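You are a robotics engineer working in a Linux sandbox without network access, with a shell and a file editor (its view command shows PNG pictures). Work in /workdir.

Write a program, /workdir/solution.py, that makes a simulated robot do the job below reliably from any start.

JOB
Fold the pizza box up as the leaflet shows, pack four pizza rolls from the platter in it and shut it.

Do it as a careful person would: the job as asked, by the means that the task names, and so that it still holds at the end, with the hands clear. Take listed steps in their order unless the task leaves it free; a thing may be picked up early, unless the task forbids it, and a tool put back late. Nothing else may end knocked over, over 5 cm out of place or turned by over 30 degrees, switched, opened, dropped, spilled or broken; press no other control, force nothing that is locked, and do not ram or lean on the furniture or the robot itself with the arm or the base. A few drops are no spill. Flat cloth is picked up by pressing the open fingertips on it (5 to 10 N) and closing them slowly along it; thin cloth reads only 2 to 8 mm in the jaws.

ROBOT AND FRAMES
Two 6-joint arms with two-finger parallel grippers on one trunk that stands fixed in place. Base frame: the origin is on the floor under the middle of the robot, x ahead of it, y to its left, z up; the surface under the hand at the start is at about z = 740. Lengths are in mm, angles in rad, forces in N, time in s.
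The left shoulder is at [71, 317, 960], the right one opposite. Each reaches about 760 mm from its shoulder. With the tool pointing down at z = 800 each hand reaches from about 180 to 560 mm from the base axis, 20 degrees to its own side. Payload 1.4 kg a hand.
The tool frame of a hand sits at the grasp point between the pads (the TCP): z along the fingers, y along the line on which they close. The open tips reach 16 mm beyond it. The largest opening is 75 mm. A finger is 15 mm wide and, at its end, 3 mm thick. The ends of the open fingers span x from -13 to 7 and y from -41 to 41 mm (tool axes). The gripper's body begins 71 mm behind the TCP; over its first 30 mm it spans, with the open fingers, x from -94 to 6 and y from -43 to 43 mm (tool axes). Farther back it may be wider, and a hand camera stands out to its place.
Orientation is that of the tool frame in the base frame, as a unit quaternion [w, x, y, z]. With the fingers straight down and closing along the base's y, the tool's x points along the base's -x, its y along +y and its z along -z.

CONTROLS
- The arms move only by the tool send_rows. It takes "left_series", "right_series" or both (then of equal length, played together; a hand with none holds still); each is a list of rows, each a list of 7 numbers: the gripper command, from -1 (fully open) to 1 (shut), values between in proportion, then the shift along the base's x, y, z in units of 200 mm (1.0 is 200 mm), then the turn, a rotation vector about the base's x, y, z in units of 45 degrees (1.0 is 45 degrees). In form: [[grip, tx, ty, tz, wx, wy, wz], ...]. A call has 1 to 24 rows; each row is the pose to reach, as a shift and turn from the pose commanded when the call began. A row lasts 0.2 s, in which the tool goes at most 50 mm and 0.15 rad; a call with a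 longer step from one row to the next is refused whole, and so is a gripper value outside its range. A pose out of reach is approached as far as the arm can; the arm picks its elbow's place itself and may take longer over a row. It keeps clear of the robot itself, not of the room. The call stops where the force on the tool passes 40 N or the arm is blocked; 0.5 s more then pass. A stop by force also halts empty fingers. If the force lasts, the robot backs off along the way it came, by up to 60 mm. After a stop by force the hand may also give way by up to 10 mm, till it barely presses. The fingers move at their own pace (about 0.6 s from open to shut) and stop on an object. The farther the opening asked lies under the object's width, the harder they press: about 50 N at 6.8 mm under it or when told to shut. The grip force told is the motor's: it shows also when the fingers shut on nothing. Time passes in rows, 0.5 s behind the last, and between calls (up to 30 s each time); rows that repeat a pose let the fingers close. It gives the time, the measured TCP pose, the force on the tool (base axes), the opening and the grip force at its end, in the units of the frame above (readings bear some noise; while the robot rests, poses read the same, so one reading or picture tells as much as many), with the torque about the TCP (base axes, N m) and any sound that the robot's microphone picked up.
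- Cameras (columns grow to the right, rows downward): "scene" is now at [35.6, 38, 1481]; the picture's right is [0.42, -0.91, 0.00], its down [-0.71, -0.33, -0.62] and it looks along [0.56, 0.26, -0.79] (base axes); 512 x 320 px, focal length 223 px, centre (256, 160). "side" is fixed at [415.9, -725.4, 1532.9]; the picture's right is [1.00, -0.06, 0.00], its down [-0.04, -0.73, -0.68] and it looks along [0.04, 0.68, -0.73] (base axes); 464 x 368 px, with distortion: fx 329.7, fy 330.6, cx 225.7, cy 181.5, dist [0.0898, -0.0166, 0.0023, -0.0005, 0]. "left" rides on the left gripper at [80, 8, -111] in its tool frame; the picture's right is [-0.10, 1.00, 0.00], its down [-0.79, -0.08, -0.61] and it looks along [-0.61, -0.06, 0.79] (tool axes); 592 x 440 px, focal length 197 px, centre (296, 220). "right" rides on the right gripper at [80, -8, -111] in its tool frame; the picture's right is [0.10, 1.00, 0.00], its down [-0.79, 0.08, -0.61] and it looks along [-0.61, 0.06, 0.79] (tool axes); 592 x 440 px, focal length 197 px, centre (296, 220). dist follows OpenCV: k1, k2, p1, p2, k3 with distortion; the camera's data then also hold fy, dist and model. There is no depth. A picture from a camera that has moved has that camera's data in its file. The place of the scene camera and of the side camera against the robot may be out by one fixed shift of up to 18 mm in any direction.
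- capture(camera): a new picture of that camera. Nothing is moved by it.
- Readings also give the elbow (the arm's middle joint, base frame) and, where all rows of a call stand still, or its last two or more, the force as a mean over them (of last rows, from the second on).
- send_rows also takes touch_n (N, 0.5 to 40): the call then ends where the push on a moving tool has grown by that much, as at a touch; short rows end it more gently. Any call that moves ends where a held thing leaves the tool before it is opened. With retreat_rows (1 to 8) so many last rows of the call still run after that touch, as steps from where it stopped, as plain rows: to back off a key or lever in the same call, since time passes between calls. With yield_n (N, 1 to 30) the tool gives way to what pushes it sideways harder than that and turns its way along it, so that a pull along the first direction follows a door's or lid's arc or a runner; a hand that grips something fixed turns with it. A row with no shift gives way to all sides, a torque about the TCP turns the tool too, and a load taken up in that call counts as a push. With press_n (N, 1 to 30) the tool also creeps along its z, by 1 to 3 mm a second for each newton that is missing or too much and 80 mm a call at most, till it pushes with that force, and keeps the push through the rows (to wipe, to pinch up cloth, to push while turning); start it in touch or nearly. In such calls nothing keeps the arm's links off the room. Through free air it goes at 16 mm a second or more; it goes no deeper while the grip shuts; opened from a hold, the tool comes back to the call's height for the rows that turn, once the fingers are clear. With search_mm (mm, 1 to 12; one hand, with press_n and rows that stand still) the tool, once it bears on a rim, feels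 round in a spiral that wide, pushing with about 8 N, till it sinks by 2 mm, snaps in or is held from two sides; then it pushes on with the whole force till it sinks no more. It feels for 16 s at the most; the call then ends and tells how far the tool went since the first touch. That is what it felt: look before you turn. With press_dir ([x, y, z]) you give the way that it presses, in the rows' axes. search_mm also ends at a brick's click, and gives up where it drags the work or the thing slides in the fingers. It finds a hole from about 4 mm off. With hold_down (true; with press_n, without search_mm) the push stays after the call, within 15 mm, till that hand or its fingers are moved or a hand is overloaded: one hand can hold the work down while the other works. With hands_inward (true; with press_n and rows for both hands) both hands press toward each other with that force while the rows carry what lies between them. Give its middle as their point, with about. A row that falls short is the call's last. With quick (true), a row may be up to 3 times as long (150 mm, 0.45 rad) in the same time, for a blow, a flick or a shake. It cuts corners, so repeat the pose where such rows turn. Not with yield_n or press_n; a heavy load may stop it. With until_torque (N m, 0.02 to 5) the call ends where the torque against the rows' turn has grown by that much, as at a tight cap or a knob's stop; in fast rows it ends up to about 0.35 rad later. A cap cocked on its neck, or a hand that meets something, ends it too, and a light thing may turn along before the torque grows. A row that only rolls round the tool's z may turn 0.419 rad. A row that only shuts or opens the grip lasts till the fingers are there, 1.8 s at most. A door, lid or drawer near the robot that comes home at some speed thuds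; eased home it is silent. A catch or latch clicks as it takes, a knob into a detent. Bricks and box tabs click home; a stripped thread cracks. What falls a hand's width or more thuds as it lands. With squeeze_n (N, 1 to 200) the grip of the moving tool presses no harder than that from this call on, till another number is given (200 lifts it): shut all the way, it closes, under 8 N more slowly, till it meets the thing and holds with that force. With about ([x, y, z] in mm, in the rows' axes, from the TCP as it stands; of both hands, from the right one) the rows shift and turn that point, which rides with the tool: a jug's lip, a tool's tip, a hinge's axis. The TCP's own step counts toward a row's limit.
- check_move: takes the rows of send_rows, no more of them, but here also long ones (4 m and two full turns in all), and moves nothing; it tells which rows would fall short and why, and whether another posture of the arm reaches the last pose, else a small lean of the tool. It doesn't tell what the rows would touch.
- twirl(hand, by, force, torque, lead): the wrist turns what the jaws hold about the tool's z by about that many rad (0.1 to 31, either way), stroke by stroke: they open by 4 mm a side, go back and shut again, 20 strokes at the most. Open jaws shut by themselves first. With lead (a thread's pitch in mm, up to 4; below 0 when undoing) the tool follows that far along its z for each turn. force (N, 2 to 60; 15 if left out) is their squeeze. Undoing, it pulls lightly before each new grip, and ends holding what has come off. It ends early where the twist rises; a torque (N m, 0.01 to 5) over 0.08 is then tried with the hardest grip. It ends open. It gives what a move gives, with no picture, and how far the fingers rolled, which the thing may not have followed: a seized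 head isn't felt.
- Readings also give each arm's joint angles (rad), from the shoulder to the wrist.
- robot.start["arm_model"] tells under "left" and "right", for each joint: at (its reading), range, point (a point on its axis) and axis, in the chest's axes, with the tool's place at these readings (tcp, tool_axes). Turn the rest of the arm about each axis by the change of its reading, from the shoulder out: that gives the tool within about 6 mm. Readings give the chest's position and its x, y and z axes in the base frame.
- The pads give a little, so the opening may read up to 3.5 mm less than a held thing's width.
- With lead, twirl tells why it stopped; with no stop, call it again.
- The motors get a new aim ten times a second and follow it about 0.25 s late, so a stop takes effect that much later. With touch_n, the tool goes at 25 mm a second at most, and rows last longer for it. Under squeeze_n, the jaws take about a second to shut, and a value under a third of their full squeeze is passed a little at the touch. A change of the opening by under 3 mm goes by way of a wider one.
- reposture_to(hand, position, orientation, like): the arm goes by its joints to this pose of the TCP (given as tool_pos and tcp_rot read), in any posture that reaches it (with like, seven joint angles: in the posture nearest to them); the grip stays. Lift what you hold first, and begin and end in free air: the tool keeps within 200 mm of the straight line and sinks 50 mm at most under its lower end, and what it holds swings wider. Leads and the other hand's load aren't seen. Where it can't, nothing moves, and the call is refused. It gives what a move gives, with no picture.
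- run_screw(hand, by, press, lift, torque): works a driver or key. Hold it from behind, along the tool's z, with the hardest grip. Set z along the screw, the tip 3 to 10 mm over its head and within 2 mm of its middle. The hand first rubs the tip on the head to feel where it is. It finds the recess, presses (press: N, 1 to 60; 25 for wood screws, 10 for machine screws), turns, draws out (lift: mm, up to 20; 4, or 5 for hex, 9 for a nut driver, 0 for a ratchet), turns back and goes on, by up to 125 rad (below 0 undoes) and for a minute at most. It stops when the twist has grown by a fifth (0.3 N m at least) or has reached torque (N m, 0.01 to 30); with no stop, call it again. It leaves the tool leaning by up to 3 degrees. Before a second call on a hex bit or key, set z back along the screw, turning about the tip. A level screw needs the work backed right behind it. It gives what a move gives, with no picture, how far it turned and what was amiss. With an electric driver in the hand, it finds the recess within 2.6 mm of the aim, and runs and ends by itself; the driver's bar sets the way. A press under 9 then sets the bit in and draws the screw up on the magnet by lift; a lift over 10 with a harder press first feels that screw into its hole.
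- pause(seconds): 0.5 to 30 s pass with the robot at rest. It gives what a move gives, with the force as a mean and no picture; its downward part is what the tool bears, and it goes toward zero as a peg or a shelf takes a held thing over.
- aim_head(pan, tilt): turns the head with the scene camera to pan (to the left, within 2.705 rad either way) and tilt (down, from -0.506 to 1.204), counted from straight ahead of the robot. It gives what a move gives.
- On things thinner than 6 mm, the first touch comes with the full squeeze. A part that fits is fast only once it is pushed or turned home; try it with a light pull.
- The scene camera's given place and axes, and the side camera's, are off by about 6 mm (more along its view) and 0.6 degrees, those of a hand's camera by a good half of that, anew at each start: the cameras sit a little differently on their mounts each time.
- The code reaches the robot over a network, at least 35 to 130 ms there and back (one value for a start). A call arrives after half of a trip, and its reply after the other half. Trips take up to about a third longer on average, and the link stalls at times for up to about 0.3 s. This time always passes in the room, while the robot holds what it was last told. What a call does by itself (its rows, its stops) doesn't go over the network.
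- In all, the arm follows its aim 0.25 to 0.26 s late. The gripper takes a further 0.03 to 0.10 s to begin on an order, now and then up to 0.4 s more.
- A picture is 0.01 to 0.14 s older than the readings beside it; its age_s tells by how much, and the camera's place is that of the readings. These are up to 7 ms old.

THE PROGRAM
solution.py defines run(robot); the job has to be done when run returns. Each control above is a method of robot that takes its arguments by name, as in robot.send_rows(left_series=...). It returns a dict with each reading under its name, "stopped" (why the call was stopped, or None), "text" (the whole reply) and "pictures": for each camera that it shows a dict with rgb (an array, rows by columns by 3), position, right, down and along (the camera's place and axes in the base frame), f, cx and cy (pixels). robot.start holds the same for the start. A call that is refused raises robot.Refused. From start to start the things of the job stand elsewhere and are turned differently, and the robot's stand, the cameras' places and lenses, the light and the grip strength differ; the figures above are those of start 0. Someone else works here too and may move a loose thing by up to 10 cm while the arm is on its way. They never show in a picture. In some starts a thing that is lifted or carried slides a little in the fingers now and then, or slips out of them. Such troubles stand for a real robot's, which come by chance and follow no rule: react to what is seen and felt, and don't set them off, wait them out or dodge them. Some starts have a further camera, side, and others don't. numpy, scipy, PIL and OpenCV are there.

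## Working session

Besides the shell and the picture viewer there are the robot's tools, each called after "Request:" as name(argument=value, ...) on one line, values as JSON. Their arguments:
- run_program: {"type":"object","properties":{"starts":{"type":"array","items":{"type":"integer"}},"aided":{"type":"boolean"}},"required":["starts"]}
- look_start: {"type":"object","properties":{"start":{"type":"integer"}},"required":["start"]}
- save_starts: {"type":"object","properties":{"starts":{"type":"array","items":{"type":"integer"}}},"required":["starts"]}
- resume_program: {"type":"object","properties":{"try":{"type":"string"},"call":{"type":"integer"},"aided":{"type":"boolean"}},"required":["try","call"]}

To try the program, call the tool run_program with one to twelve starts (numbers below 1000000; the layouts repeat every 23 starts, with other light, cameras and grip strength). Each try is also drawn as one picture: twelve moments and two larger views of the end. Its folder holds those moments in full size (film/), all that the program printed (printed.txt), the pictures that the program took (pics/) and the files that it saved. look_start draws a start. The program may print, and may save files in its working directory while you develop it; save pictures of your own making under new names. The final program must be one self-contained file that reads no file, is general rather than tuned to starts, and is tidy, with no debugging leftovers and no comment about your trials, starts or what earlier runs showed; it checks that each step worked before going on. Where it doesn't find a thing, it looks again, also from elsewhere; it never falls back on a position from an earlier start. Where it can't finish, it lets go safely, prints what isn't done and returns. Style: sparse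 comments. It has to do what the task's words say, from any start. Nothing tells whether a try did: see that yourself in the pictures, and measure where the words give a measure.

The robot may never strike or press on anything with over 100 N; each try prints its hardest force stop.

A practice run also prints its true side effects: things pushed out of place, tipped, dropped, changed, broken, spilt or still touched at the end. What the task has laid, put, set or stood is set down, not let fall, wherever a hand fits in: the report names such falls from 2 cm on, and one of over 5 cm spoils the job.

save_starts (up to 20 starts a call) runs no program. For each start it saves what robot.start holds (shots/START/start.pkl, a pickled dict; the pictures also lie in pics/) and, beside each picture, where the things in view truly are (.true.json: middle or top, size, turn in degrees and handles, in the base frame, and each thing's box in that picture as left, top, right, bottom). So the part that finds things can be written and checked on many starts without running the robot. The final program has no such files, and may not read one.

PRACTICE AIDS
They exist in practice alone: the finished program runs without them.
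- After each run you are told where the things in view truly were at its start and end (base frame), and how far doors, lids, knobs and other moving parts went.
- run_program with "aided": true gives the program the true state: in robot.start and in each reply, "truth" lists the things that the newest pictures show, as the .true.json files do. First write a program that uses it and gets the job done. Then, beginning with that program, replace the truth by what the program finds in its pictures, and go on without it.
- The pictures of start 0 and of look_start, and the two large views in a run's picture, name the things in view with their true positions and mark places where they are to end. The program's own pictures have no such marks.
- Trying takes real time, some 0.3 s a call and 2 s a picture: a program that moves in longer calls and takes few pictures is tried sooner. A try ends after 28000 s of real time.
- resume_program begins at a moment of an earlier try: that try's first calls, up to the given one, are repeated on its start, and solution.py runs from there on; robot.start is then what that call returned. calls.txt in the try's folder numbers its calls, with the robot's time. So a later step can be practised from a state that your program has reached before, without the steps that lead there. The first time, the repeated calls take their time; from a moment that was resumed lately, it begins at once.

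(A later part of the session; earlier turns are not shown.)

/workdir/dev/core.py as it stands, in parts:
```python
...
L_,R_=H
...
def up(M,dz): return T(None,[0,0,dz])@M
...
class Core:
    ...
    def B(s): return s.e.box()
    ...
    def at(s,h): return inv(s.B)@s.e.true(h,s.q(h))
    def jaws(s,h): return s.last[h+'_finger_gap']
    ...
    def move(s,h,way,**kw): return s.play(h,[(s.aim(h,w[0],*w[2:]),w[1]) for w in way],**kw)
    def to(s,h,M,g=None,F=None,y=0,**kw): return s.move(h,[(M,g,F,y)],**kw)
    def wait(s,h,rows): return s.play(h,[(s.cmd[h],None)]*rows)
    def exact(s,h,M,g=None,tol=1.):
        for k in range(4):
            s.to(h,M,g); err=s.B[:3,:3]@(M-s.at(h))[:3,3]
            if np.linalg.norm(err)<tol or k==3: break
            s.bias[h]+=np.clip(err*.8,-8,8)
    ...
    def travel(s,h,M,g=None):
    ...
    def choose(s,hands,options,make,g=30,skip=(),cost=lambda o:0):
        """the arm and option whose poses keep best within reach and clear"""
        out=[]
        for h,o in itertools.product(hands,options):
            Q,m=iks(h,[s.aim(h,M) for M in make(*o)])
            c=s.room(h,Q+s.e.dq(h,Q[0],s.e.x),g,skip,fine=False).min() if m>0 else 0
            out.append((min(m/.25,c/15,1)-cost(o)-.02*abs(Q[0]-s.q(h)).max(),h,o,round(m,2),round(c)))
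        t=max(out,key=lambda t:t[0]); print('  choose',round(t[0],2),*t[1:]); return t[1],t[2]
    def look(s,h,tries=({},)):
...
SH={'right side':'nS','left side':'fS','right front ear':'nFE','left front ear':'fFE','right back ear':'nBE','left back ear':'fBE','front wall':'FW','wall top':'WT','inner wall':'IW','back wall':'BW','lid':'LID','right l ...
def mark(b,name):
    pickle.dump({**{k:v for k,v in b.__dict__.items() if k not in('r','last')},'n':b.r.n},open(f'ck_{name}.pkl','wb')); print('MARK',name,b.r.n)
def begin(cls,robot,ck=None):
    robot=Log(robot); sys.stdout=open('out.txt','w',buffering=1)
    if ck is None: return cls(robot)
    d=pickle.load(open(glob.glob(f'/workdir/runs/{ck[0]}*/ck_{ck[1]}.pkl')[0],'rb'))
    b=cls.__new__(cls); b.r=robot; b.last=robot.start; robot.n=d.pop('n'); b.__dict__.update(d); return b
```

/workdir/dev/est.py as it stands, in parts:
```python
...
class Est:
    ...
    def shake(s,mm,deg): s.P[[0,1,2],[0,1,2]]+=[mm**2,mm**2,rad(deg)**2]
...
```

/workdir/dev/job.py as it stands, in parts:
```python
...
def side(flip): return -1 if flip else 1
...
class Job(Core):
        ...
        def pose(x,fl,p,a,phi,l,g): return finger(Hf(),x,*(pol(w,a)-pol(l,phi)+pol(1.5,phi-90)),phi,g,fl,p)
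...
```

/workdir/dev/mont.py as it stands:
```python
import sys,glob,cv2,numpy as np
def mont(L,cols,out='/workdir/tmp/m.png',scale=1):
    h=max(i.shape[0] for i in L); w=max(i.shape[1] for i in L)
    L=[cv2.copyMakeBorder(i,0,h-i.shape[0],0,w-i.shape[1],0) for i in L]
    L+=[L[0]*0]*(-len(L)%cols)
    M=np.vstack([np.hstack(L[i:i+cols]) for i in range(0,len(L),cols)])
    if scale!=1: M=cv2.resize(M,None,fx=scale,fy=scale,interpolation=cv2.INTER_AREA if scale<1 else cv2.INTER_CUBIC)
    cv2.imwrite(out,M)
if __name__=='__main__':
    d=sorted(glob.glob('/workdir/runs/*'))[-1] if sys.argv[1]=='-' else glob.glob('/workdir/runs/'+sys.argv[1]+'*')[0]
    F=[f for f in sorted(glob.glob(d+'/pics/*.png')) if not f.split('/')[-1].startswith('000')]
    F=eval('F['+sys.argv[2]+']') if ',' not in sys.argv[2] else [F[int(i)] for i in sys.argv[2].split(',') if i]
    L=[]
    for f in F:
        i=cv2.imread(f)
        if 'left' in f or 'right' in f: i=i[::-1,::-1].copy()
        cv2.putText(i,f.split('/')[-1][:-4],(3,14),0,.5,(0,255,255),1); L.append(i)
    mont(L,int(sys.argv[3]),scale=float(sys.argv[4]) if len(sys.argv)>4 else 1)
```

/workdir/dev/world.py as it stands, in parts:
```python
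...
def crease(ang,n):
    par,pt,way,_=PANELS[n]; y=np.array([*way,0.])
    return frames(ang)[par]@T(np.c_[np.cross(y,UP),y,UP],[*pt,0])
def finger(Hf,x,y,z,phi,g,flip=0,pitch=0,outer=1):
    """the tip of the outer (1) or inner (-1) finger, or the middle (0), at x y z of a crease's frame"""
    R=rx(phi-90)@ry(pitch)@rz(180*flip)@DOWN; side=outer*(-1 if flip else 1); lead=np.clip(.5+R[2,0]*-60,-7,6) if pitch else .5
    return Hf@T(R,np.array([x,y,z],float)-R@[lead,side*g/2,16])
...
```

```bash
/workdir/dev/o
```

```text
  look 18 r [235] (238, 0.99, 4.5) hand [ 2.5 -1.9 -0.6] box [0.4 1.6 0.2] 
pre in[-15.9   5.3] out[56.4  7.1] ph91.4 g72.3/0 F[ 0. -0.  0.] 0.1 [397.0, -205.0, 741.0]
p91 in[-18.5   0.1] out[53.6  1.3] ph91.0 g72.1/0 F[ 0.  2. 23.] 0.1 [397.0, -205.0, 741.0]
p89.5 in[-18.4  -0. ] out[53.7 -0.5] ph89.6 g72.1/0 F[ 2. -0. 22.] 0.1 [397.0, -205.0, 741.0]
p88 in[-17.9   0.2] out[54.1 -1.8] ph88.4 g72.1/0 F[-0.  3. 22.] 0.1 [397.0, -205.0, 741.0]
p86.5 in[-15.3   0.4] out[54.5 -2.8] ph87.4 g69.9/0 F[ 0. -7. 21.] 0.1 [398.0, -205.0, 741.0]
p85 in[-15.2   1.8] out[54.6 -2.8] ph86.2 g69.9/0 F[ 1. -8. 22.] 0.1 [398.0, -205.0, 741.0]
p83.5 in[-14.9   3.3] out[54.8 -2.6] ph85.2 g69.9/0 F[ 1. -4. 22.] 0.1 [398.0, -205.0, 741.0]
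p85 in[-14.9   2.9] out[54.8 -1.8] ph86.1 g69.9/0 F[ 0.  0. 22.] 0.1 [398.0, -205.0, 741.0]
p86.5 in[-15.2   0.8] out[54.7 -2.5] ph87.2 g70.0/0 F[-1.  1. 21.] 0.1 [398.0, -205.0, 741.0]
p88 in[-16.    0.3] out[54.3 -1.4] ph88.6 g70.3/0 F[-1.  4. 22.] 0.1 [398.0, -205.0, 741.0]
p89.5 in[-16.3  -0.1] out[53.9 -0.1] ph90.0 g70.2/0 F[-2.  5. 20.] 0.1 [398.0, -205.0, 741.0]
p91 in[-16.5   0. ] out[53.7  1.6] ph91.3 g70.2/0 F[-1.  3. 22.] 0.1 [398.0, -205.0, 741.0]
pre in[-16.    4.5] out[54.2  2.3] ph88.2 g70.3/0 F[0. 0. 1.] 0.1 [398.0, -205.0, 741.0]
press88 in[-18.2   0.3] out[52.1 -2.3] ph87.8 g70.3/0 F[-1.  4. 23.] 0.1 [398.0, -205.0, 741.0]
shut in[-18.1   0.2] out[47.4 -2.3] ph87.8 g65.5/15 F[ 0. -1. 21.] 0.3 [398.0, -205.0, 741.0]
r89 in[-18.7   0.4] out[46.8 -1. ] ph88.8 g65.5/14 F[-2.  6. 21.] 1.7 [398.0, -205.0, 741.0]
r91 in[-19.2   0. ] out[46.3  0.7] ph90.6 g65.5/14 F[-1.  5. 22.] 4.3 [398.0, -205.0, 741.0]
r93 in[-19.8  -0.5] out[45.4  2.5] ph92.6 g65.2/13 F[-0.  6. 21.] 7.2 [398.0, -205.0, 741.0]
r96 in[-20.9  -1. ] out[43.9  4.9] ph95.2 g65.0/12 F[-1.  4. 21.] 11.0 [398.0, -205.0, 741.0]
r99 in[-21.5  -1.1] out[42.7  7.7] ph97.8 g64.8/11 F[-1.  5. 22.] 14.6 [398.0, -205.0, 741.0]
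  look 19 r [235, 230] (235, 1.0, 0.5) hand [-0.3 -0.  -0.1] box [ 0.8  0.9 -0.1] fS:-1/0
pre in[-14.9   5.2] out[54.7  1. ] ph86.6 g69.8/0 F[-0. -2.  1.] 0.1 [398.0, -205.0, 741.0]
press86.5 in[-15.6   1.3] out[53.6 -2.5] ph86.8 g69.3/0 F[ 0. -2. 22.] 0.1 [398.0, -205.0, 741.0]
shut in[-10.9   0.4] out[47.9 -2.5] ph87.2 g58.8/14 F[-1.  3. 22.] 0.0 [399.0, -205.0, 741.0]
r89 in[-11.7   0.2] out[46.8 -0.3] ph89.4 g58.5/13 F[-1.  5. 22.] 2.9 [399.0, -205.0, 741.0]
r91 in[-12.1  -0.2] out[46.2  0.9] ph91.1 g58.3/12 F[-1.  4. 22.] 4.9 [399.0, -205.0, 741.0]
r93 in[-13.4  -0.8] out[44.8  2.2] ph93.0 g58.3/11 F[-1.  5. 21.] 7.5 [399.0, -205.0, 741.0]
r96 in[-13.6  -1. ] out[44.1  4.5] ph95.5 g58.0/11 F[-3.  6. 21.] 10.8 [399.0, -205.0, 741.0]
r99 in[-15.   -1.4] out[42.2  7.1] ph98.5 g57.8/10 F[-0.  3. 20.] 14.6 [399.0, -205.0, 741.0]
  look 20 r [235, 231] (235, 1.0, 0.9) hand [-0.3 -0.   0. ] box [0.  0.9 0.2] fS:-0/0
```

```bash
cd /workdir; cat > dev/exp.py <<'E'
from job import *
def run(robot):
    s=begin(Job,robot,('029','nS1')); h=R_
    for n,w,x,d,sq,inc in(('fS',48.4,0,13,14,1),('fW',38.5,-10,13,17,0),('nW',38.5,-10,20,14,1),('FL',39,0,13,14,0)):
        Hf=lambda:crease(s.ang,n); pose=lambda x,fl,phi,g:finger(Hf(),x,-d,1.5,phi,g,fl,0,-1); g0=w+d+8
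        h,o=s.choose([R_],itertools.product([x],(0,1)),lambda *o:[up(pose(*o,88,g0),45),pose(*o,88,g0),pose(*o,120,50)],70); y=-side(o[1])
        def say(tag):
            M=inv(Hf())@s.at(h); g=s.jaws(h); a,b=ap(M,[[.5,y*g/2,16],[.5,-y*g/2,16]])
            print(f"{n} {tag} in{a[1:]} out{b[1:]} ph{np.degrees(np.arctan2(-M[2,2],-M[1,2])):.1f} g{g}/{s.last[h+'_finger_force']:.0f} F{(np.array(s.last[h+'_force'])@(s.B@Hf())[:3,:3]).round()}",[t['now'] for k,t in s.fresh.items() if SH.get(k)==n])
        Fo=Hf()[:3,:3]@[0,-3,-21.]; phi=87.2
        s.travel(h,up(pose(*o,phi,g0),45),g0); s.look(h); s.exact(h,up(pose(*o,phi,g0),3.5),g0)
        s.to(h,pose(*o,phi,g0),g0,Fo,y*g0/2); say(f'press{phi}'); g=w+d
        s.move(h,[(pose(*o,phi,g),g-25,Fo,y*g/2)]*3,squeeze_n=sq); say('shut'); last=phi
        for k,t in enumerate((93,99,103,107,111,116,121)):
            s.move(h,[(pose(*o,u,g-(u-87)**2/200),g-25,Fo,y*g/2) for u in np.linspace(last,t,7 if k<2 else 4)[1:]],**({'squeeze_n':sq+k} if inc else {})); say(f'r{t}'); last=t
            if s.jaws(h)<g-22: break
        s.wait(h,10); s.to(h,pose(*o,last,g),g0,None,squeeze_n=200); s.to(h,up(pose(*o,90,g0),45),g0); s.e.shake(2,1); s.look(h,[{n:(a,3)} for a in(0,8,16)])
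    mark(s,'all')
E
```

```text
(no output)
```

Request:
resume_program(try="029_start12", call=72, aided=true)

```text
start 12: the program ran to its end; ended at 169 s after 58 calls; force stops 0; side effects: none; picture: runs/032_start12/film.png
truly, at the start (base frame, mm): pizza box middle [390.0, -195.0, 741.0], turned -178.0 degrees; pizza roll middle [379.0, 193.0, 754.0], turned -41.0 degrees; pizza box inside top [390.0, -197.0, 743.0], turned -178.0 degrees; pizza roll middle [506.0, 207.0, 754.0], turned -161.0 degrees; pizza roll middle [441.0, 264.0, 754.0], turned 119.0 degrees; pizza roll middle [444.0, 136.0, 754.0], turned 39.0 degrees; pizza box right front ear middle [270.0, -76.0, 741.0], turned to -0.0 degrees (shut 90.0, open 0.0); pizza box wall top middle [385.0, -47.0, 741.0], turned to -0.0 degrees (shut 90.0, open 0.0); pizza box front wall middle [386.0, -74.0, 741.0], turned to -0.0 degrees (shut 90.0, open 0.0); pizza box inner wall middle [384.0, -20.0, 741.0], turned to 0.0 degrees (shut 90.0, open 0.0); pizza box right side middle [274.0, -199.0, 741.0], turned to 0.0 degrees (shut 90.0, open 0.0); platter middle [443.0, 200.0, 745.0], turned -41.0 degrees; pizza box left front ear middle [501.0, -69.0, 741.0], turned to -0.0 degrees (shut 90.0, open 0.0); pizza box right back ear middle [278.0, -319.0, 741.0], turned to 0.0 degrees (shut 90.0, open 0.0); pizza box left side middle [505.0, -192.0, 741.0], turned to 0.0 degrees (shut 90.0, open 0.0); pizza box back wall middle [394.0, -316.0, 741.0], turned to -0.0 degrees (shut 90.0, open 0.0)
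truly, at the end (base frame, mm): pizza box middle [400.0, -206.0, 741.0], turned -179.0 degrees; pizza roll middle [379.0, 193.0, 754.0], turned -41.0 degrees; pizza box inside top [400.0, -208.0, 743.0], turned -179.0 degrees; pizza roll middle [506.0, 207.0, 754.0], turned -161.0 degrees; pizza roll middle [441.0, 264.0, 754.0], turned 119.0 degrees; pizza roll middle [444.0, 136.0, 754.0], turned 39.0 degrees; pizza box lid flap middle [406.0, -553.0, 744.0], turned to 7.3 degrees (shut 90.0, open 0.0); pizza box lid middle [404.0, -442.0, 741.0], turned to -0.0 degrees (shut 90.0, open 0.0); pizza box left lid wing middle [510.0, -444.0, 742.0], turned to 0.6 degrees (shut 90.0, open 0.0); pizza box right lid wing middle [298.0, -447.0, 742.0], turned to 0.2 degrees (shut 90.0, open 0.0); pizza box back wall middle [402.0, -327.0, 741.0], turned to -0.0 degrees (shut 90.0, open 0.0); pizza box right back ear middle [287.0, -328.0, 747.0], turned to 0.0 degrees (shut 90.0, open 0.0); pizza box left back ear middle [518.0, -324.0, 742.0], turned to 0.1 degrees (shut 90.0, open 0.0); platter middle [443.0, 200.0, 745.0], turned -41.0 degrees; pizza box right side middle [285.0, -208.0, 747.0], turned to 12.6 degrees (shut 90.0, open 0.0); pizza box left side middle [516.0, -204.0, 742.0], turned to 1.1 degrees (shut 90.0, open 0.0)
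truly, parts that move: pizza box right front ear turns from 90 (shut) to 0 (open) degrees: -0 at the start, -0 to -0 on the way, 0 at the end; pizza box wall top turns from 90 (shut) to 0 (open) degrees: -0 at the start, -0 to -0 on the way, -0 at the end; pizza box front wall turns from 90 (shut) to 0 (open) degrees: -0 at the start, -0 to -0 on the way, 0 at the end; pizza box inner wall turns from 90 (shut) to 0 (open) degrees: 0 at the start, 0 to 0 on the way, -0 at the end; pizza box right side turns from 90 (shut) to 0 (open) degrees: 0 at the start, 0 to 12.6 on the way, 12.6 at the end; pizza box left front ear turns from 90 (shut) to 0 (open) degrees: -0 at the start, -0 to 0.1 on the way, 0 at the end; pizza box right back ear turns from 90 (shut) to 0 (open) degrees: 0 at the start, 0 to 0.1 on the way, 0 at the end; pizza box left side turns from 90 (shut) to 0 (open) degrees: 0 at the start, 0 to 14.3 on the way, 1.1 at the end
```

```bash
/workdir/dev/o
```

```text
  choose 0.98 right (0, 1) 0.43 36
  look 18 r [233] (236, 0.99, 4.9) hand [ 2.4 -2.1 -0.8] box [0.4 1.6 0.2] 
fS press87.2 in[-13.5   0.3] out[55.2 -2.8] ph87.4 g68.8/0 F[ 1. -3. 20.] [0.1]
fS shut in[-12.2   0.3] out[47.5 -2.4] ph87.4 g59.8/12 F[-1.  2. 20.] [0.2]
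fS r93 in[-14.2  -0.6] out[45.4  2.2] ph92.7 g59.7/11 F[-1.  6. 20.] [7.2]
fS r99 in[-15.7  -1.3] out[42.8  7. ] ph98.1 g59.1/15 F[ 1.  4. 20.] [14.3]
fS r103 in[-14.5  -0.9] out[26.2  6.9] ph100.9 g41.5/0 F[-1.  1. 20.] [1.1]
fS r107 in[-14.2  -0.9] out[20.5  8.1] ph104.5 g35.9/0 F[ 0. -2. 23.] [1.1]
  look 19 r [235, 228, 201] (235, 1.0, 1.4) hand [-0.6 -0.2 -0.2] box [ 1.8  1.2 -0.2] fS:-0/1
  choose 0.99 right (-10, 1) 0.33 37
  look 20 r [103] (152, 0.62, 6.5) hand [-0.1  0.6  1.5] box [0.6 1.6 0.3] 
fW press87.2 in[-21.2  -5. ] out[38.2 -9.2] ph86.0 g59.5/0 F[-1. -4. 19.] [0.2]
fW shut in[-21.3  -5.2] out[36.6 -8.7] ph86.5 g58.0/14 F[ 1.  2. 20.] [0.9]
fW r93 in[-24.8  -6.8] out[32.8 -5.7] ph91.1 g57.6/14 F[ 0.  4. 19.] [8.4]
fW r99 in[-24.9  -8.2] out[18.2 -3.6] ph96.1 g43.4/0 F[-0.  2. 21.] [0.6]
fW r103 in[-24.5  -8.8] out[ 1.4 -5. ] ph98.3 g26.2/0 F[-0.  3. 20.] [0.6]
  look 21 r [183, 180, 182] (199, 0.87, 4.5) hand [0.1 0.7 1. ] box [-0.1  1.4  0.1] fW:0/1
  choose 0.95 right (-10, 1) 0.37 64
  look 22 r [7] (57, 0.37, 5.9) hand [1.3 3.4 0.2] box [ 0.2 -0.8  0.2] 
nW press87.2 in[-9.1 -8.3] out[57.2 -8.8] ph89.6 g66.3/0 F[-0.  1. 17.] [0.1]
nW shut in[-7.7 -8.2] out[39.4 -9.1] ph88.9 g47.2/14 F[-0.  3. 15.] [0.2]
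nW r93 in[-7.9 -7.6] out[38.8 -4.3] ph94.0 g46.8/12 F[-1.  3. 15.] [6.5]
nW r99 in[-8.3 -6.8] out[37.6  0.8] ph99.4 g46.5/10 F[-0.  4. 14.] [12.9]
nW r103 in[-7.1 -6. ] out[27.1  2.2] ph103.4 g35.2/0 F[-3.  0. 14.] [0.1]
  look 23 r [17, 17, 15] (56, 0.42, 0.1) hand [ 0.2 -0.4 -0.1] box [-0.2 -0.5  0.1] nW:8/0
  choose 0.97 right (0, 1) 0.49 65
  look 24 r [159] (182, 0.85, 22.8) hand [ 0.8 -2.   4.1] box [1.8 1.9 0.4] nW:8/0 fW:-4/1
FL press87.2 in[-15.6  -3. ] out[44.  -6.4] ph86.7 g59.7/0 F[ 4. -3. 21.] [0.3]
FL shut in[-15.6  -3.1] out[37.5 -5.9] ph87.0 g53.2/13 F[-1.  3. 20.] [0.8]
FL r93 in[-16.   -3.5] out[36.9 -1.3] ph92.3 g52.9/12 F[-1.  4. 20.] [8.3]
FL r99 in[-16.4  -3.4] out[35.6  3.9] ph98.0 g52.5/9 F[-2.  5. 20.] [16.0]
FL r103 in[-16.5  -3.5] out[34.4  7.1] ph101.8 g52.0/13 F[-1.  4. 19.] [21.2]
FL r107 in[-16.4  -3.5] out[33.1 10.4] ph105.7 g51.4/11 F[-1.  5. 19.] [26.5]
FL r111 in[-15.   -3.3] out[12.5  6.2] ph109.0 g29.1/0 F[-3.  2. 18.] [7.3]
  look 25 r [167, 151, 152] (171, 0.97, 3.1) hand [0.3 0.3 0.6] box [ 1.5 -2.1 -0.4] FL:-1/7 fW:-5/1 nW:9/0 fS:-2/1
MARK all 130
```

```bash
cd /workdir; cat > dev/v.py <<'E'
import sys,glob,cv2
sys.path.insert(0,'/workdir/dev')
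from mont import mont
d=sorted(glob.glob('/workdir/runs/*'))[-1] if sys.argv[1]=='-' else sorted(glob.glob('/workdir/runs/'+sys.argv[1]+'*'))[0]
L=[]
for k in sys.argv[2].split(','):
    f=glob.glob(f'{d}/film/{int(k[1:]):02d}_*')[0] if k[0]=='f' else glob.glob(f'{d}/pics/{int(k[1:]):03d}_*.png')[0] if k[0]=='p' else f'{d}/o{int(k):02d}.png'
    i=cv2.imread(f)
    if k[0]=='p' and 'scene' not in f and 'side' not in f: i=i[::-1,::-1].copy()
    if k[0] not in 'fp': i=cv2.resize(i,None,fx=.5,fy=.5,interpolation=cv2.INTER_AREA)
    cv2.putText(i,k,(3,14),0,.5,(0,255,255),1); L.append(i)
mont(L,int(sys.argv[3]) if len(sys.argv)>3 else 2,scale=float(sys.argv[4]) if len(sys.argv)>4 else 1)
E
python3 dev/v.py - 18,20,22,24
```

```text
(no output)
```

View /workdir/tmp/m.png

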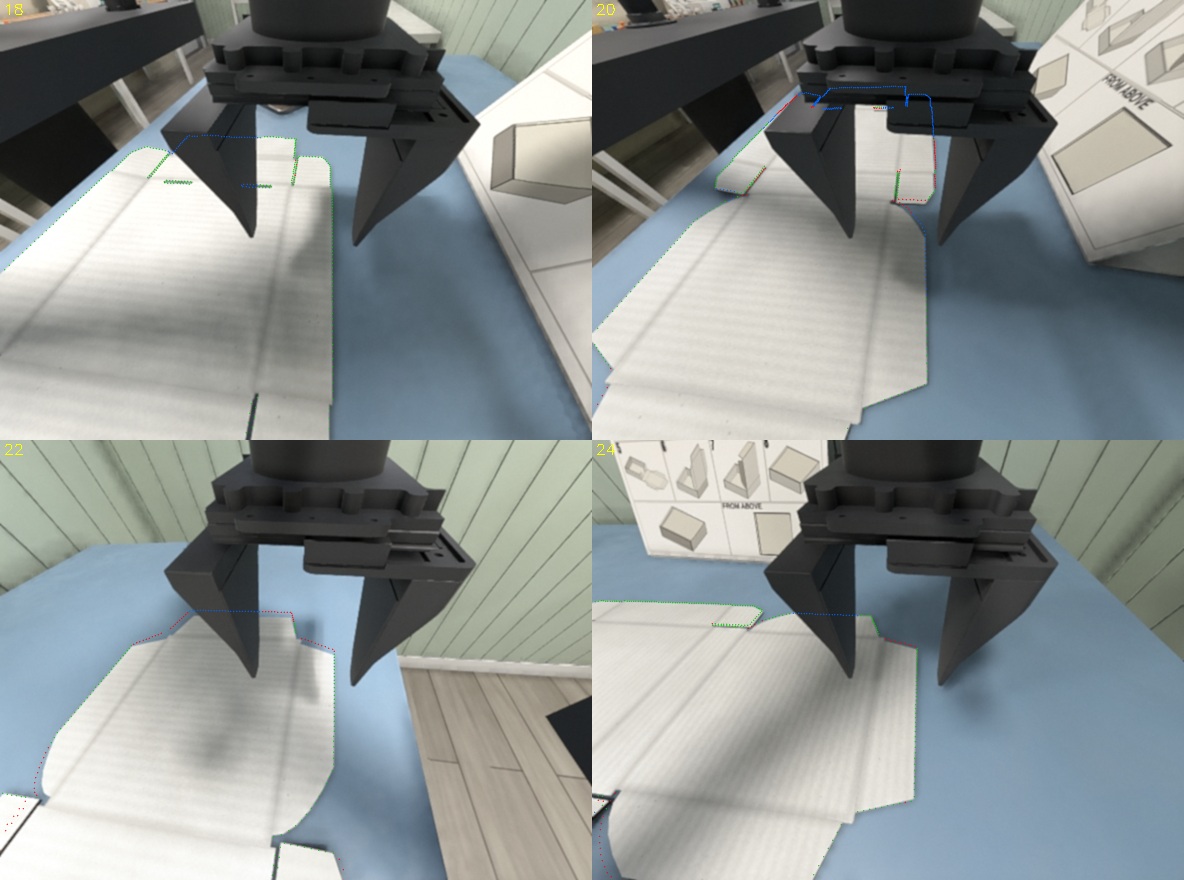

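```bash
cd /workdir; ls; wc -l dev/*.py; cat dev/kin.py; cat dev/est.py
```

```text
dev
pics
runs
shots
solution.py
start0
tmp
   58 dev/bot.py
   38 dev/bot2.py
   89 dev/bot3.py
   28 dev/calfit.py
  117 dev/core.py
  191 dev/est.py
   18 dev/exp.py
   53 dev/job.py
   65 dev/kin.py
   18 dev/mont.py
   12 dev/v.py
   58 dev/vis0.py
   56 dev/world.py
  801 total
import numpy as np
from scipy.spatial.transform import Rotation as Rot
rad=np.radians
def unit(v):
    v=np.asarray(v,float); return v/np.linalg.norm(v)
def rotv(w):
    w=np.asarray(w,float); a=np.sqrt(w@w)
    if a<1e-12: return np.eye(3)
    x,y,z=w/a; K=np.array([[0,-z,y],[z,0,-x],[-y,x,0]])
    return np.eye(3)+np.sin(a)*K+(1-np.cos(a))*K@K
def logr(R): return Rot.from_matrix(R).as_rotvec()
def rx(a): return rotv([rad(a),0,0])
def ry(a): return rotv([0,rad(a),0])
def rz(a): return rotv([0,0,rad(a)])
def T(R=None,p=(0,0,0)):
    M=np.eye(4); M[:3,3]=p
    if R is not None: M[:3,:3]=R
    return M
def inv(M): return T(M[:3,:3].T,-M[:3,:3].T@M[:3,3])
def ap(M,P): return np.asarray(P,float)@M[:3,:3].T+M[:3,3]
def about(p,w):
    R=rotv(w); p=np.asarray(p,float); return T(R,p-R@p)
DOWN=np.diag([-1.,1,-1])
J=[0,1,3,4,5,6]
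class Chain:
    def __init__(s,start,h):
        m=start['arm_model'][h]; c=np.array(start['chest position'])
        s.q0=np.array(m['at'])[J]; s.lim=np.array(m['range'])[J]
        s.pt=np.array(m['point'])[J]+c; s.ax=np.array([unit(m['axis'][j]) for j in J])
        U,_,V=np.linalg.svd(np.array(m['tool_axes']).T)
        s.M=T(U@V,np.array(m['tcp'])+c)
    def fk(s,q,full=False):
        A=np.eye(4); P=[];W=[]
        for i in range(6):
            P.append(ap(A,s.pt[i])); W.append(A[:3,:3]@s.ax[i])
            A=A@about(s.pt[i],s.ax[i]*(q[i]-s.q0[i]))
        A=A@s.M
        return (A,np.array(P),np.array(W)) if full else A
def pose_of(r,h):
    q=r[h+'_tcp_rot']; return T(Rot.from_quat([*q[1:],q[0]]).as_matrix(),r[h+'_tool_pos'])

SIGN={'left':-1,'right':1}
LIM=np.array([[-2.583,3.019],[-1.535,2.059],[.035,3.054],[-1.535,1.535],[.035,3.106],[-2.059,2.059]])
L1,L2,A2=264.,np.hypot(245,60),np.arctan2(60,245)
def ik(h,M):
    """joints and the least margin to a limit (rad); margin<0 where out of reach"""
    s=SIGN[h]; R=M[:3,:3]
    W=M[:3,3]+R@[-44,0,-166.3]-[60,-300*s,960]
    psi=np.arctan2(W[1],W[0])
    B=rotv([0,0,-psi])@R@DOWN
    al=np.arcsin(np.clip(-B[1,2],-1,1)); ph=np.arctan2(B[0,2],B[2,2]); be=np.arctan2(B[1,0],B[1,1])
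    r=np.hypot(W[0],W[1])-20+74*np.sin(ph); z=W[2]+74*np.cos(ph)
    D=np.hypot(r,z); c=(D*D-L1*L1-L2*L2)/(2*L1*L2)
    e=np.arccos(np.clip(c,-1,1))
    q2=np.arctan2(r,z)-np.arctan2(L2*np.sin(e),L1+L2*np.cos(e))
    q3=e+A2
    q=np.array([s*psi,q2,q3,ph-q2-q3+np.pi,np.pi/2-s*al,-s*be])
    m=min((q-LIM[:,0]).min(),(LIM[:,1]-q).min(),(L1+L2-8-D)/100)
    return q,m
def fk(h,q,full=False):
    s=SIGN[h]; A=T(rotv([0,0,s*q[0]]),[60,-300*s,960]); F=[A]
    for p,w in(([20,0,0],[0,q[1],0]),([0,0,264],[0,q[2]-np.pi/2,0]),([245,0,60],[0,q[3]-np.pi/2,0]),([0,0,-74],[-s*(q[4]-np.pi/2),0,0]),([0,0,0],[0,0,-s*q[5]])):
        A=A@T(rotv(w),p); F.append(A)
    A=A@T(DOWN,[-44,0,-166.3])
    return (A,F) if full else A
from kin import *
import cv2
from scipy.ndimage import map_coordinates
H=('left','right')
def camT(p):
    U,_,V=np.linalg.svd(np.c_[p['right'],p['down'],p['along']]); return T(U@V,p['position'])
def proj(p,Pc): return Pc[...,:2]/np.maximum(Pc[...,2:],1)*p['f']+[p['cx']-.5,p['cy']-.5]
def both(half): return half+[(x,-y) for x,y in half[::-1]]
# name: parent, point on the crease, way from the crease into the panel, outline
PANELS={'base':(None,(0,0),(1,0),both([(96.6,91.6),(-96.6,91.6)])),
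 'FW':('base',(96.6,0),(1,0),both([(144.7,91.6),(96.6,91.6)])),
 'WT':('FW',(144.7,0),(1,0),both([(151.3,88.5),(144.7,88.5)])),
 'IW':('WT',(151.3,0),(1,0),both([(196.5,33),(199.5,35),(199.5,66.5),(196.5,68.5),(196.5,86.5),(151.3,88.5)])),
 'BW':('base',(-96.6,0),(-1,0),both([(-96.6,91.6),(-144.7,91.6)])),
 'LID':('BW',(-144.7,0),(-1,0),both([(-144.7,87),(-328,87)])),
 'FL':('LID',(-328,0),(-1,0),both([(-328,81.5),(-367,71)]))}
for k,m in(('n',1),('f',-1)):
    for name,parent,pt,way,poly in(
        ('S','base',(0,91.6),(0,1),[(93.2,91.6),(93.2,140),(-93.4,140),(-93.4,91.6)]),
        ('FE',k+'S',(93.2,116),(1,0),[(93.2,94.5),(152.5,94.5),(152.5,128),(134.5,138),(93.2,138)]),
        ('BE',k+'S',(-93.4,116),(-1,0),[(-93.4,138),(-130,138),(-148.7,128),(-148.7,94.5),(-93.4,94.5)]),
        ('W','LID',(-236,87),(0,1),[(-150,87),(-153,96),(-159,104),(-169,112.5),(-180,119.5),(-193,125.5),(-305.5,125.5),(-321.5,87)])):
        PANELS[k+name]=(parent,(pt[0],m*pt[1]),(way[0],m*way[1]),[(x,m*y) for x,y in poly][::m])
NAMES=list(PANELS); HINGES=NAMES[1:]
UP=np.array([0,0,1.])
def frames(ang):
    """flat blank coordinates -> box frame, for each panel; the card's middle plane is z = 0"""
    F={'base':T(None,[0,0,1.5])}
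    for n,a in zip(HINGES,ang):
        par,pt,way,_=PANELS[n]; F[n]=F[par]@about([*pt,0],np.cross([*way,0],UP)*a)
    return F
def build():
    P=[];N=[];I=[];K=[];hull=[]
    for i,n in enumerate(NAMES):
        par,pt,way,poly=PANELS[n]; rings=[poly]
        if n=='base': rings+=[[(87.5,m*32),(87.5,m*68.5),(92,m*68.5),(92,m*32)][::m] for m in(1,-1)]
        lines=[PANELS[c][1:3] for c in HINGES if PANELS[c][0]==n]
        for ring in rings:
            for a,b in zip(ring,ring[1:]+ring[:1]):
                a,b=np.array(a,float),np.array(b,float); l=np.linalg.norm(b-a); d=(b-a)/l
                on=lambda pt,way:abs((a-pt)@way)+abs((b-pt)@way)<.1
                if any(on(*ln) for ln in lines): continue
                cnt=int(l/4)
                for t in(np.arange(cnt)+.5)/max(cnt,1):
                    P.append([*(a+(b-a)*t),0]); N.append([d[1],-d[0],0]); I.append(i); K.append(par is not None and on(pt,way))
        v=cv2.convexHull(np.float32(poly))[:,0].astype(float); e=np.roll(v,-1,0)-v; nn=np.c_[e[:,1],-e[:,0]]/np.linalg.norm(e,axis=1)[:,None]
        nn*=np.sign(((v-v.mean(0))*nn).sum(1))[:,None]; hull.append((nn,(nn*v).sum(1)))
    return np.array(P),np.array(N),np.array(I),np.array(K),hull
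EP,EN,EI,ECREASE,HULL=build()
def under(n,root): return n is not None and(n==root or under(PANELS[n][0],root))
MOVES=np.array([[under(n,h) for h in HINGES] for n in NAMES])
def cast(Fw,eye,P):
    """for rays from eye through P: distance past P of the hit on each panel (inf: none)"""
    out=np.full((len(P),len(NAMES)),np.inf); D=np.linalg.norm(P-eye,axis=1)
    for i,(A,(nn,c)) in enumerate(zip(Fw,HULL)):
        e=(eye-A[:3,3])@A[:3,:3]; d=(P-eye)@A[:3,:3]; t=-e[2]/(d[:,2]+1e-9)
        hit=(t>0)&((e[:2]+t[:,None]*d[:,:2])@nn.T<c).all(1); out[hit,i]=((t-1)*D)[hit]
    return out
def edges(B,ang,eye):
    F=frames(ang); Fw=np.array([B@F[n] for n in NAMES]); A=Fw[EI]
    P=np.einsum('nij,nj->ni',A[:,:3,:3],EP)+A[:,:3,3]; N=np.einsum('nij,nj->ni',A[:,:3,:3],EN); Z=A[:,:3,2]
    view=eye-P; view/=np.linalg.norm(view,axis=1)[:,None]
    face=(Z*view).sum(1); Zc=Z*np.sign(face)[:,None]*1.5
    P1=P+Zc; P2=np.where(((N*view).sum(1)>0)[:,None],P-Zc,P1); D=np.cross(Z,N)
    out=np.cross(D,view); out/=np.linalg.norm(out,axis=1)[:,None]+1e-9; out*=np.sign((out*N).sum(1))[:,None]
    hit=cast(Fw,eye,P1); hit[np.arange(len(P)),EI]=np.inf
    seen=(hit.min(1)>-3)&~ECREASE
    back=cast(Fw,eye,P2+out*1.5); back[np.arange(len(P)),EI]=np.inf
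    free=np.isinf(back.min(1))|((back.min(1)<5)&(abs(face)>.2))
    return P1,P2,D,out,seen,free,Fw
def axes(h,q):
    A,F=fk(h,q,True); s=SIGN[h]
    return A,np.array([f[:3,3] for f in F]),np.array([f[:3,:3]@a for f,a in zip(F,([0,0,s],[0,1,0],[0,1,0],[0,1,0],[-s,0,0],[0,0,-s]))])
class Pic:
    def __init__(s,p):
        s.p=p; im=p['rgb'].astype(np.float32); s.g=cv2.GaussianBlur(im[...,0],(0,0),.7)
        s.lev=np.percentile(s.g,85)
        s.dark=cv2.dilate(cv2.morphologyEx((im.max(2)<.42*s.lev).astype(np.uint8),cv2.MORPH_OPEN,np.ones((6,6))),np.ones((7,7)))
    def search(s,x,n,rg,free):
        R=np.ceil(rg.max())+1; t=np.arange(-R,R+.1,.5); X=x[:,None]+t[None,:,None]*n[:,None]
        G=map_coordinates(s.g,[X[...,1],X[...,0]],order=1,cval=np.nan); K=map_coordinates(s.dark,[X[...,1],X[...,0]],order=0,cval=1)
        d=np.nan_to_num((G[:,:-2]-G[:,2:])/(G[:,:-2]+G[:,2:]+20)*2)*(K[:,1:-1]==0); t=t[1:-1]
        d=np.where(free[:,None],d,abs(d))
        k=np.clip((np.sqrt(np.maximum(d,0))*np.exp(-.5*(t/rg[:,None])**2)*(abs(t)<=rg[:,None])).argmax(1),1,len(t)-2); i=np.arange(len(k)); a,b,c=d[i,k-1],d[i,k],d[i,k+1]
        ok=(b>np.where(free,.06,.035))&(b>=a*.9)&(b>=c*.9)&(a>0)&(c>0)&(K[:,len(t)//2+1]==0)
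        return t[k]+np.clip(.25*(a-c)/np.minimum(a-2*b+c,-1e-6),-.5,.5),ok,K[:,len(t)//2+1]==0
def gravity(h,q):
    _,pt,ax=axes(h,q); _,F=fk(h,q,True); out=np.zeros(6)
    for i,c,m in((1,[0,0,132],1.3),(2,[122,0,55],1.),(3,[0,0,-50],.45),(4,[0,0,-10],.4),(5,[-10,0,-75],.75)):
        out[:i+1]+=(np.cross(ap(F[i],c)-pt[:i+1],[0,0,-9.81e-3*m])*ax[:i+1]).sum(1)
    return (out-[0,10.5,5,0,0,0])[1:5]
# state: box x, y, yaw, table height; hinges; then for each arm its errors
BOX,ANG=slice(0,4),slice(4,18); NX=66
def part(a,b): return {h:slice(18+24*i+a,18+24*i+b) for i,h in enumerate(H)}
OFF,PLAY,CAM,SHIFT,TILT,SAG=part(0,6),part(6,12),part(12,15),part(15,18),part(18,20),part(20,24)
SPLAY=rad([.17,.12,.15,.35,.35,.3])
class Est:
    def __init__(s,start):
        s.x=np.zeros(NX); sd=np.zeros(NX); s.x[3]=740; sd[BOX]=[10,10,.03,1.5]; sd[ANG]=1e-3
        for h in H:
            sd[OFF[h]]=rad([1.2,.7,.9,3,2.5,3]); sd[PLAY[h]]=SPLAY; sd[CAM[h]]=rad(.4); sd[SHIFT[h]]=15; sd[TILT[h]]=rad(.5); sd[SAG[h]]=rad([.05,.1,.6,.6])
            s.x[SAG[h]]=rad([.05,.05,.3,.3])
        s.P=np.diag(sd**2); s.TC={}; s.q={h:None for h in H}
    def box(s,x=None):
        x=s.x if x is None else x
        return T(rotv([0,0,x[2]]),[x[0],x[1],x[3]])
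    def ang(s,n): return np.degrees(s.x[4+HINGES.index(n)])
    def guess(s,n,deg,sd):
        i=4+HINGES.index(n); s.x[i]=rad(deg); s.P[i]=0; s.P[:,i]=0; s.P[i,i]=rad(sd)**2
    def shake(s,mm,deg): s.P[[0,1,2],[0,1,2]]+=[mm**2,mm**2,rad(deg)**2]
    def dq(s,h,q,x):
        return x[OFF[h]]+x[PLAY[h]]+np.r_[0,x[SAG[h]]*gravity(h,q),0]
    def mount(s,h,x): return T(None,x[SHIFT[h]])@about([400,0,760],[*x[TILT[h]],0])
    def true(s,h,q): return s.mount(h,s.x)@fk(h,q+s.dq(h,q,s.x))
    def aim(s,h,M):
        q=ik(h,inv(s.mount(h,s.x))@M)[0]; return fk(h,q-s.dq(h,q,s.x))
    def moved(s,h,q):
        if s.q[h] is not None:
            rho=np.ones(NX); rho[PLAY[h]]=np.exp(-abs(q-s.q[h])/.15-abs(q-s.q[h]).max()/1.)
            s.x*=rho; s.P*=np.outer(rho,rho); i=np.arange(NX)[PLAY[h]]; s.P[i,i]+=SPLAY**2*(1-rho[i]**2)
        s.q[h]=q
    def camera(s,h,q,x):
        A,pt,ax=axes(h,q+s.dq(h,q,x)); M=s.mount(h,x); A=M@A
        return about(A[:3,3],A[:3,:3]@x[CAM[h]])@A@s.TC[h],A,ap(M,pt),ax@M[:3,:3].T
    def lines(s,h,q,p,x):
        C,A,pt,ax=s.camera(h,q,x); B=s.box(x); Ci=inv(C)
        P1,P2,D,out,seen,free,Fw=edges(B,x[ANG],C[:3,3]); Pc=ap(Ci,P1); u=proj(p,Pc)
        seen&=(Pc[:,2]>25)&(u>2).all(1)&(u<np.array(p['rgb'].shape[1::-1])-3).all(1)
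        t=proj(p,ap(Ci,P1+D*.5))-u; ln=np.linalg.norm(t,axis=1)+1e-9; n=np.c_[t[:,1],-t[:,0]]/ln[:,None]
        n*=np.sign(((proj(p,ap(Ci,P1+out*.5))-u)*n).sum(1))[:,None]
        w2=np.maximum(((proj(p,ap(Ci,P2))-u)*n).sum(1),0)
        z=np.maximum(Pc[:,2],1); g=(np.c_[n,-(n*Pc[:,:2]).sum(1)/z]*p['f']/z[:,None])@C[:3,:3].T
        mom=np.cross(P1,g); spin=lambda pt,ax:mom@ax.T-g@np.cross(ax,pt).T
        Jm=np.zeros((len(u),NX)); Jm[:,[0,1,3]]=g; Jm[:,2:3]=spin(B[None,:3,3],UP[None])
        hp=np.array([ap(f,[*PANELS[k][1],0]) for f,k in zip(Fw[1:],HINGES)]); ha=np.array([f[:3,:3]@np.cross([*PANELS[k][2],0],UP) for f,k in zip(Fw[1:],HINGES)])
        Jm[:,ANG]=spin(hp,ha)*MOVES[EI]
        Jm[:,OFF[h]]=Jm[:,PLAY[h]]=-spin(pt,ax); Jm[:,CAM[h]]=-spin(A[:3,3],A[:3,:3].T)
        Jm[:,SHIFT[h]]=-g; Jm[:,TILT[h]]=-spin([400,0,760],np.eye(3)[:2]); Jm[:,SAG[h]]=Jm[:,OFF[h]][:,1:5]*gravity(h,q)
        k=np.where(seen)[0]
        return k,u[k],n[k],w2[k],free[k],Jm[k],np.minimum(ln[k]*8/4,1)
    def update(s,h,q,p,draw=None,mask=None):
        s.moved(h,q); pic=Pic(p); x=s.x.copy(); Pi=np.linalg.inv(s.P); Pn=s.P
        if mask is not None: pic.dark|=mask
        for it,loose in enumerate((1000,400,150,60,25,10,4,2,1,1)):
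            k,u,n,w2,free,Jm,dens=s.lines(h,q,p,x)
            if len(k)<10: return 0,0,9
            rg=np.clip(3*np.sqrt(((Jm@Pn)*Jm).sum(1))+1.5+w2/2,2,45)
            off,ok,clear=pic.search(u+n*w2[:,None]/2,n,rg,free); off+=w2/2
            dx=np.zeros(NX)
            for _ in range(4):
                r=off-Jm@dx; r=np.where(abs(r-w2)<abs(r),r-w2,r); sig=np.maximum(rg/4,.6)
                w=ok*dens/(1+(r/sig)**2)/(2.*loose)/(1+.3*w2)
                Hs=Pi+Jm.T@(Jm*w[:,None]); dx+=np.linalg.solve(Hs,Jm.T@(w*r)-Pi@(x+dx-s.x))
            x+=dx; Pn=np.linalg.inv(Hs)
        good=ok&(abs(r)<1.2); d=x-s.x; chi=d@Pi@d
        s.share={NAMES[i]:(int(good[EI[k]==i].sum()),int(clear[EI[k]==i].sum())) for i in set(EI[k])}
        s.x,s.P=x,(Pn+Pn.T)/2
        if draw:
            im=cv2.resize(p['rgb'][...,::-1],None,fx=2,fy=2,interpolation=cv2.INTER_CUBIC)
            for a,g,c in zip(u,good,clear): cv2.circle(im,tuple(int(v) for v in np.round(a*2+.5)),1,(0,200,0) if g else(0,0,255) if c else(255,100,0),-1)
            cv2.imwrite(draw,im[::-1,::-1])
        return int(good.sum()),round(float(good.sum()/max(clear.sum(),1)),2),round(float(chi),1)
def balls(h,M):
    A,F=fk(h,ik(h,M)[0],True); out=[]
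    for f,a,b,r,n in((F[1],[0,0,0],[0,0,264],45,6),(F[2],[0,0,0],[50,0,60],45,2),(F[2],[50,0,60],[245,0,60],40,6),(F[3],[0,0,0],[60,0,-25],42,2),(F[3],[70,0,-74],[0,0,-74],38,3),(A,[-44,0,-166],[-44,0,-105],38,3),(A,[-70,0,-80],[-20,0,-80],50,2),(A,[-30,0,-45],[-30,0,-45],45,1),(A,[0,0,0],[0,0,0],20,1),(A,[20,0,-130],[85,0,-118],22,3)):
        out+=[[*c,r] for c in ap(f,np.linspace(a,b,n))]
    return np.array(out)
def apart(Ml,Mr):
    a,b=balls('left',Ml),balls('right',Mr)
    return (np.linalg.norm(a[:,None,:3]-b[None,:,:3],axis=2)-a[:,None,3]-b[None,:,3]).min()
TIP=np.array([[5.6,38.5,15.6],[5.6,-38.5,15.6]])
def tip_px(p,TC,P):
    """end of the dark finger nearest to the tool point P, or None"""
    x=proj(p,ap(inv(TC),[P,np.add(P,[-5,0,-20])])); d=unit(x[0]-x[1]); e=np.array([-d[1],d[0]])
    a=np.arange(-22,16,.25); b=np.arange(-16,16,.25); X=x[0]+a[:,None,None]*d+b[None,:,None]*e
    G=map_coordinates(p['rgb'].max(2).astype(np.float32),[X[...,1],X[...,0]],order=1)
    lo,hi=np.percentile(G,3),np.median(G[-30:])
    n,lab=cv2.connectedComponents((G<lo+.5*(hi-lo)).astype(np.uint8))
    if n<2 or hi-lo<50: return None
    m=lab==np.bincount(lab[0],minlength=n)[1:].argmax()+1; i=np.where(m.any(1))[0].max()
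    if i>len(a)-8 or i<25 or m[i-10].sum()>26 or m[i-24].sum()>42 or m[i-8].sum()<8: return None
    return x[0]+a[i]*d+b[np.where(m[i-5:i+1])[1]].mean()*e
def hand_eye(p,TC):
    for k in range(2):
        t=[tip_px(p,TC,q) for q in TIP]
        if t[0] is None or t[1] is None: return None
        f=lambda x:(proj(p,ap(inv(T(None,x)@TC),TIP))-t).ravel()
        x=np.zeros(3)
        for _ in range(3): x-=np.linalg.lstsq(np.array([f(x+e*.1)-f(x) for e in np.eye(3)]).T*10,f(x),rcond=None)[0]
        TC=T(None,x)@TC
    return TC if abs(f(np.zeros(3))).max()<.8 else None
```

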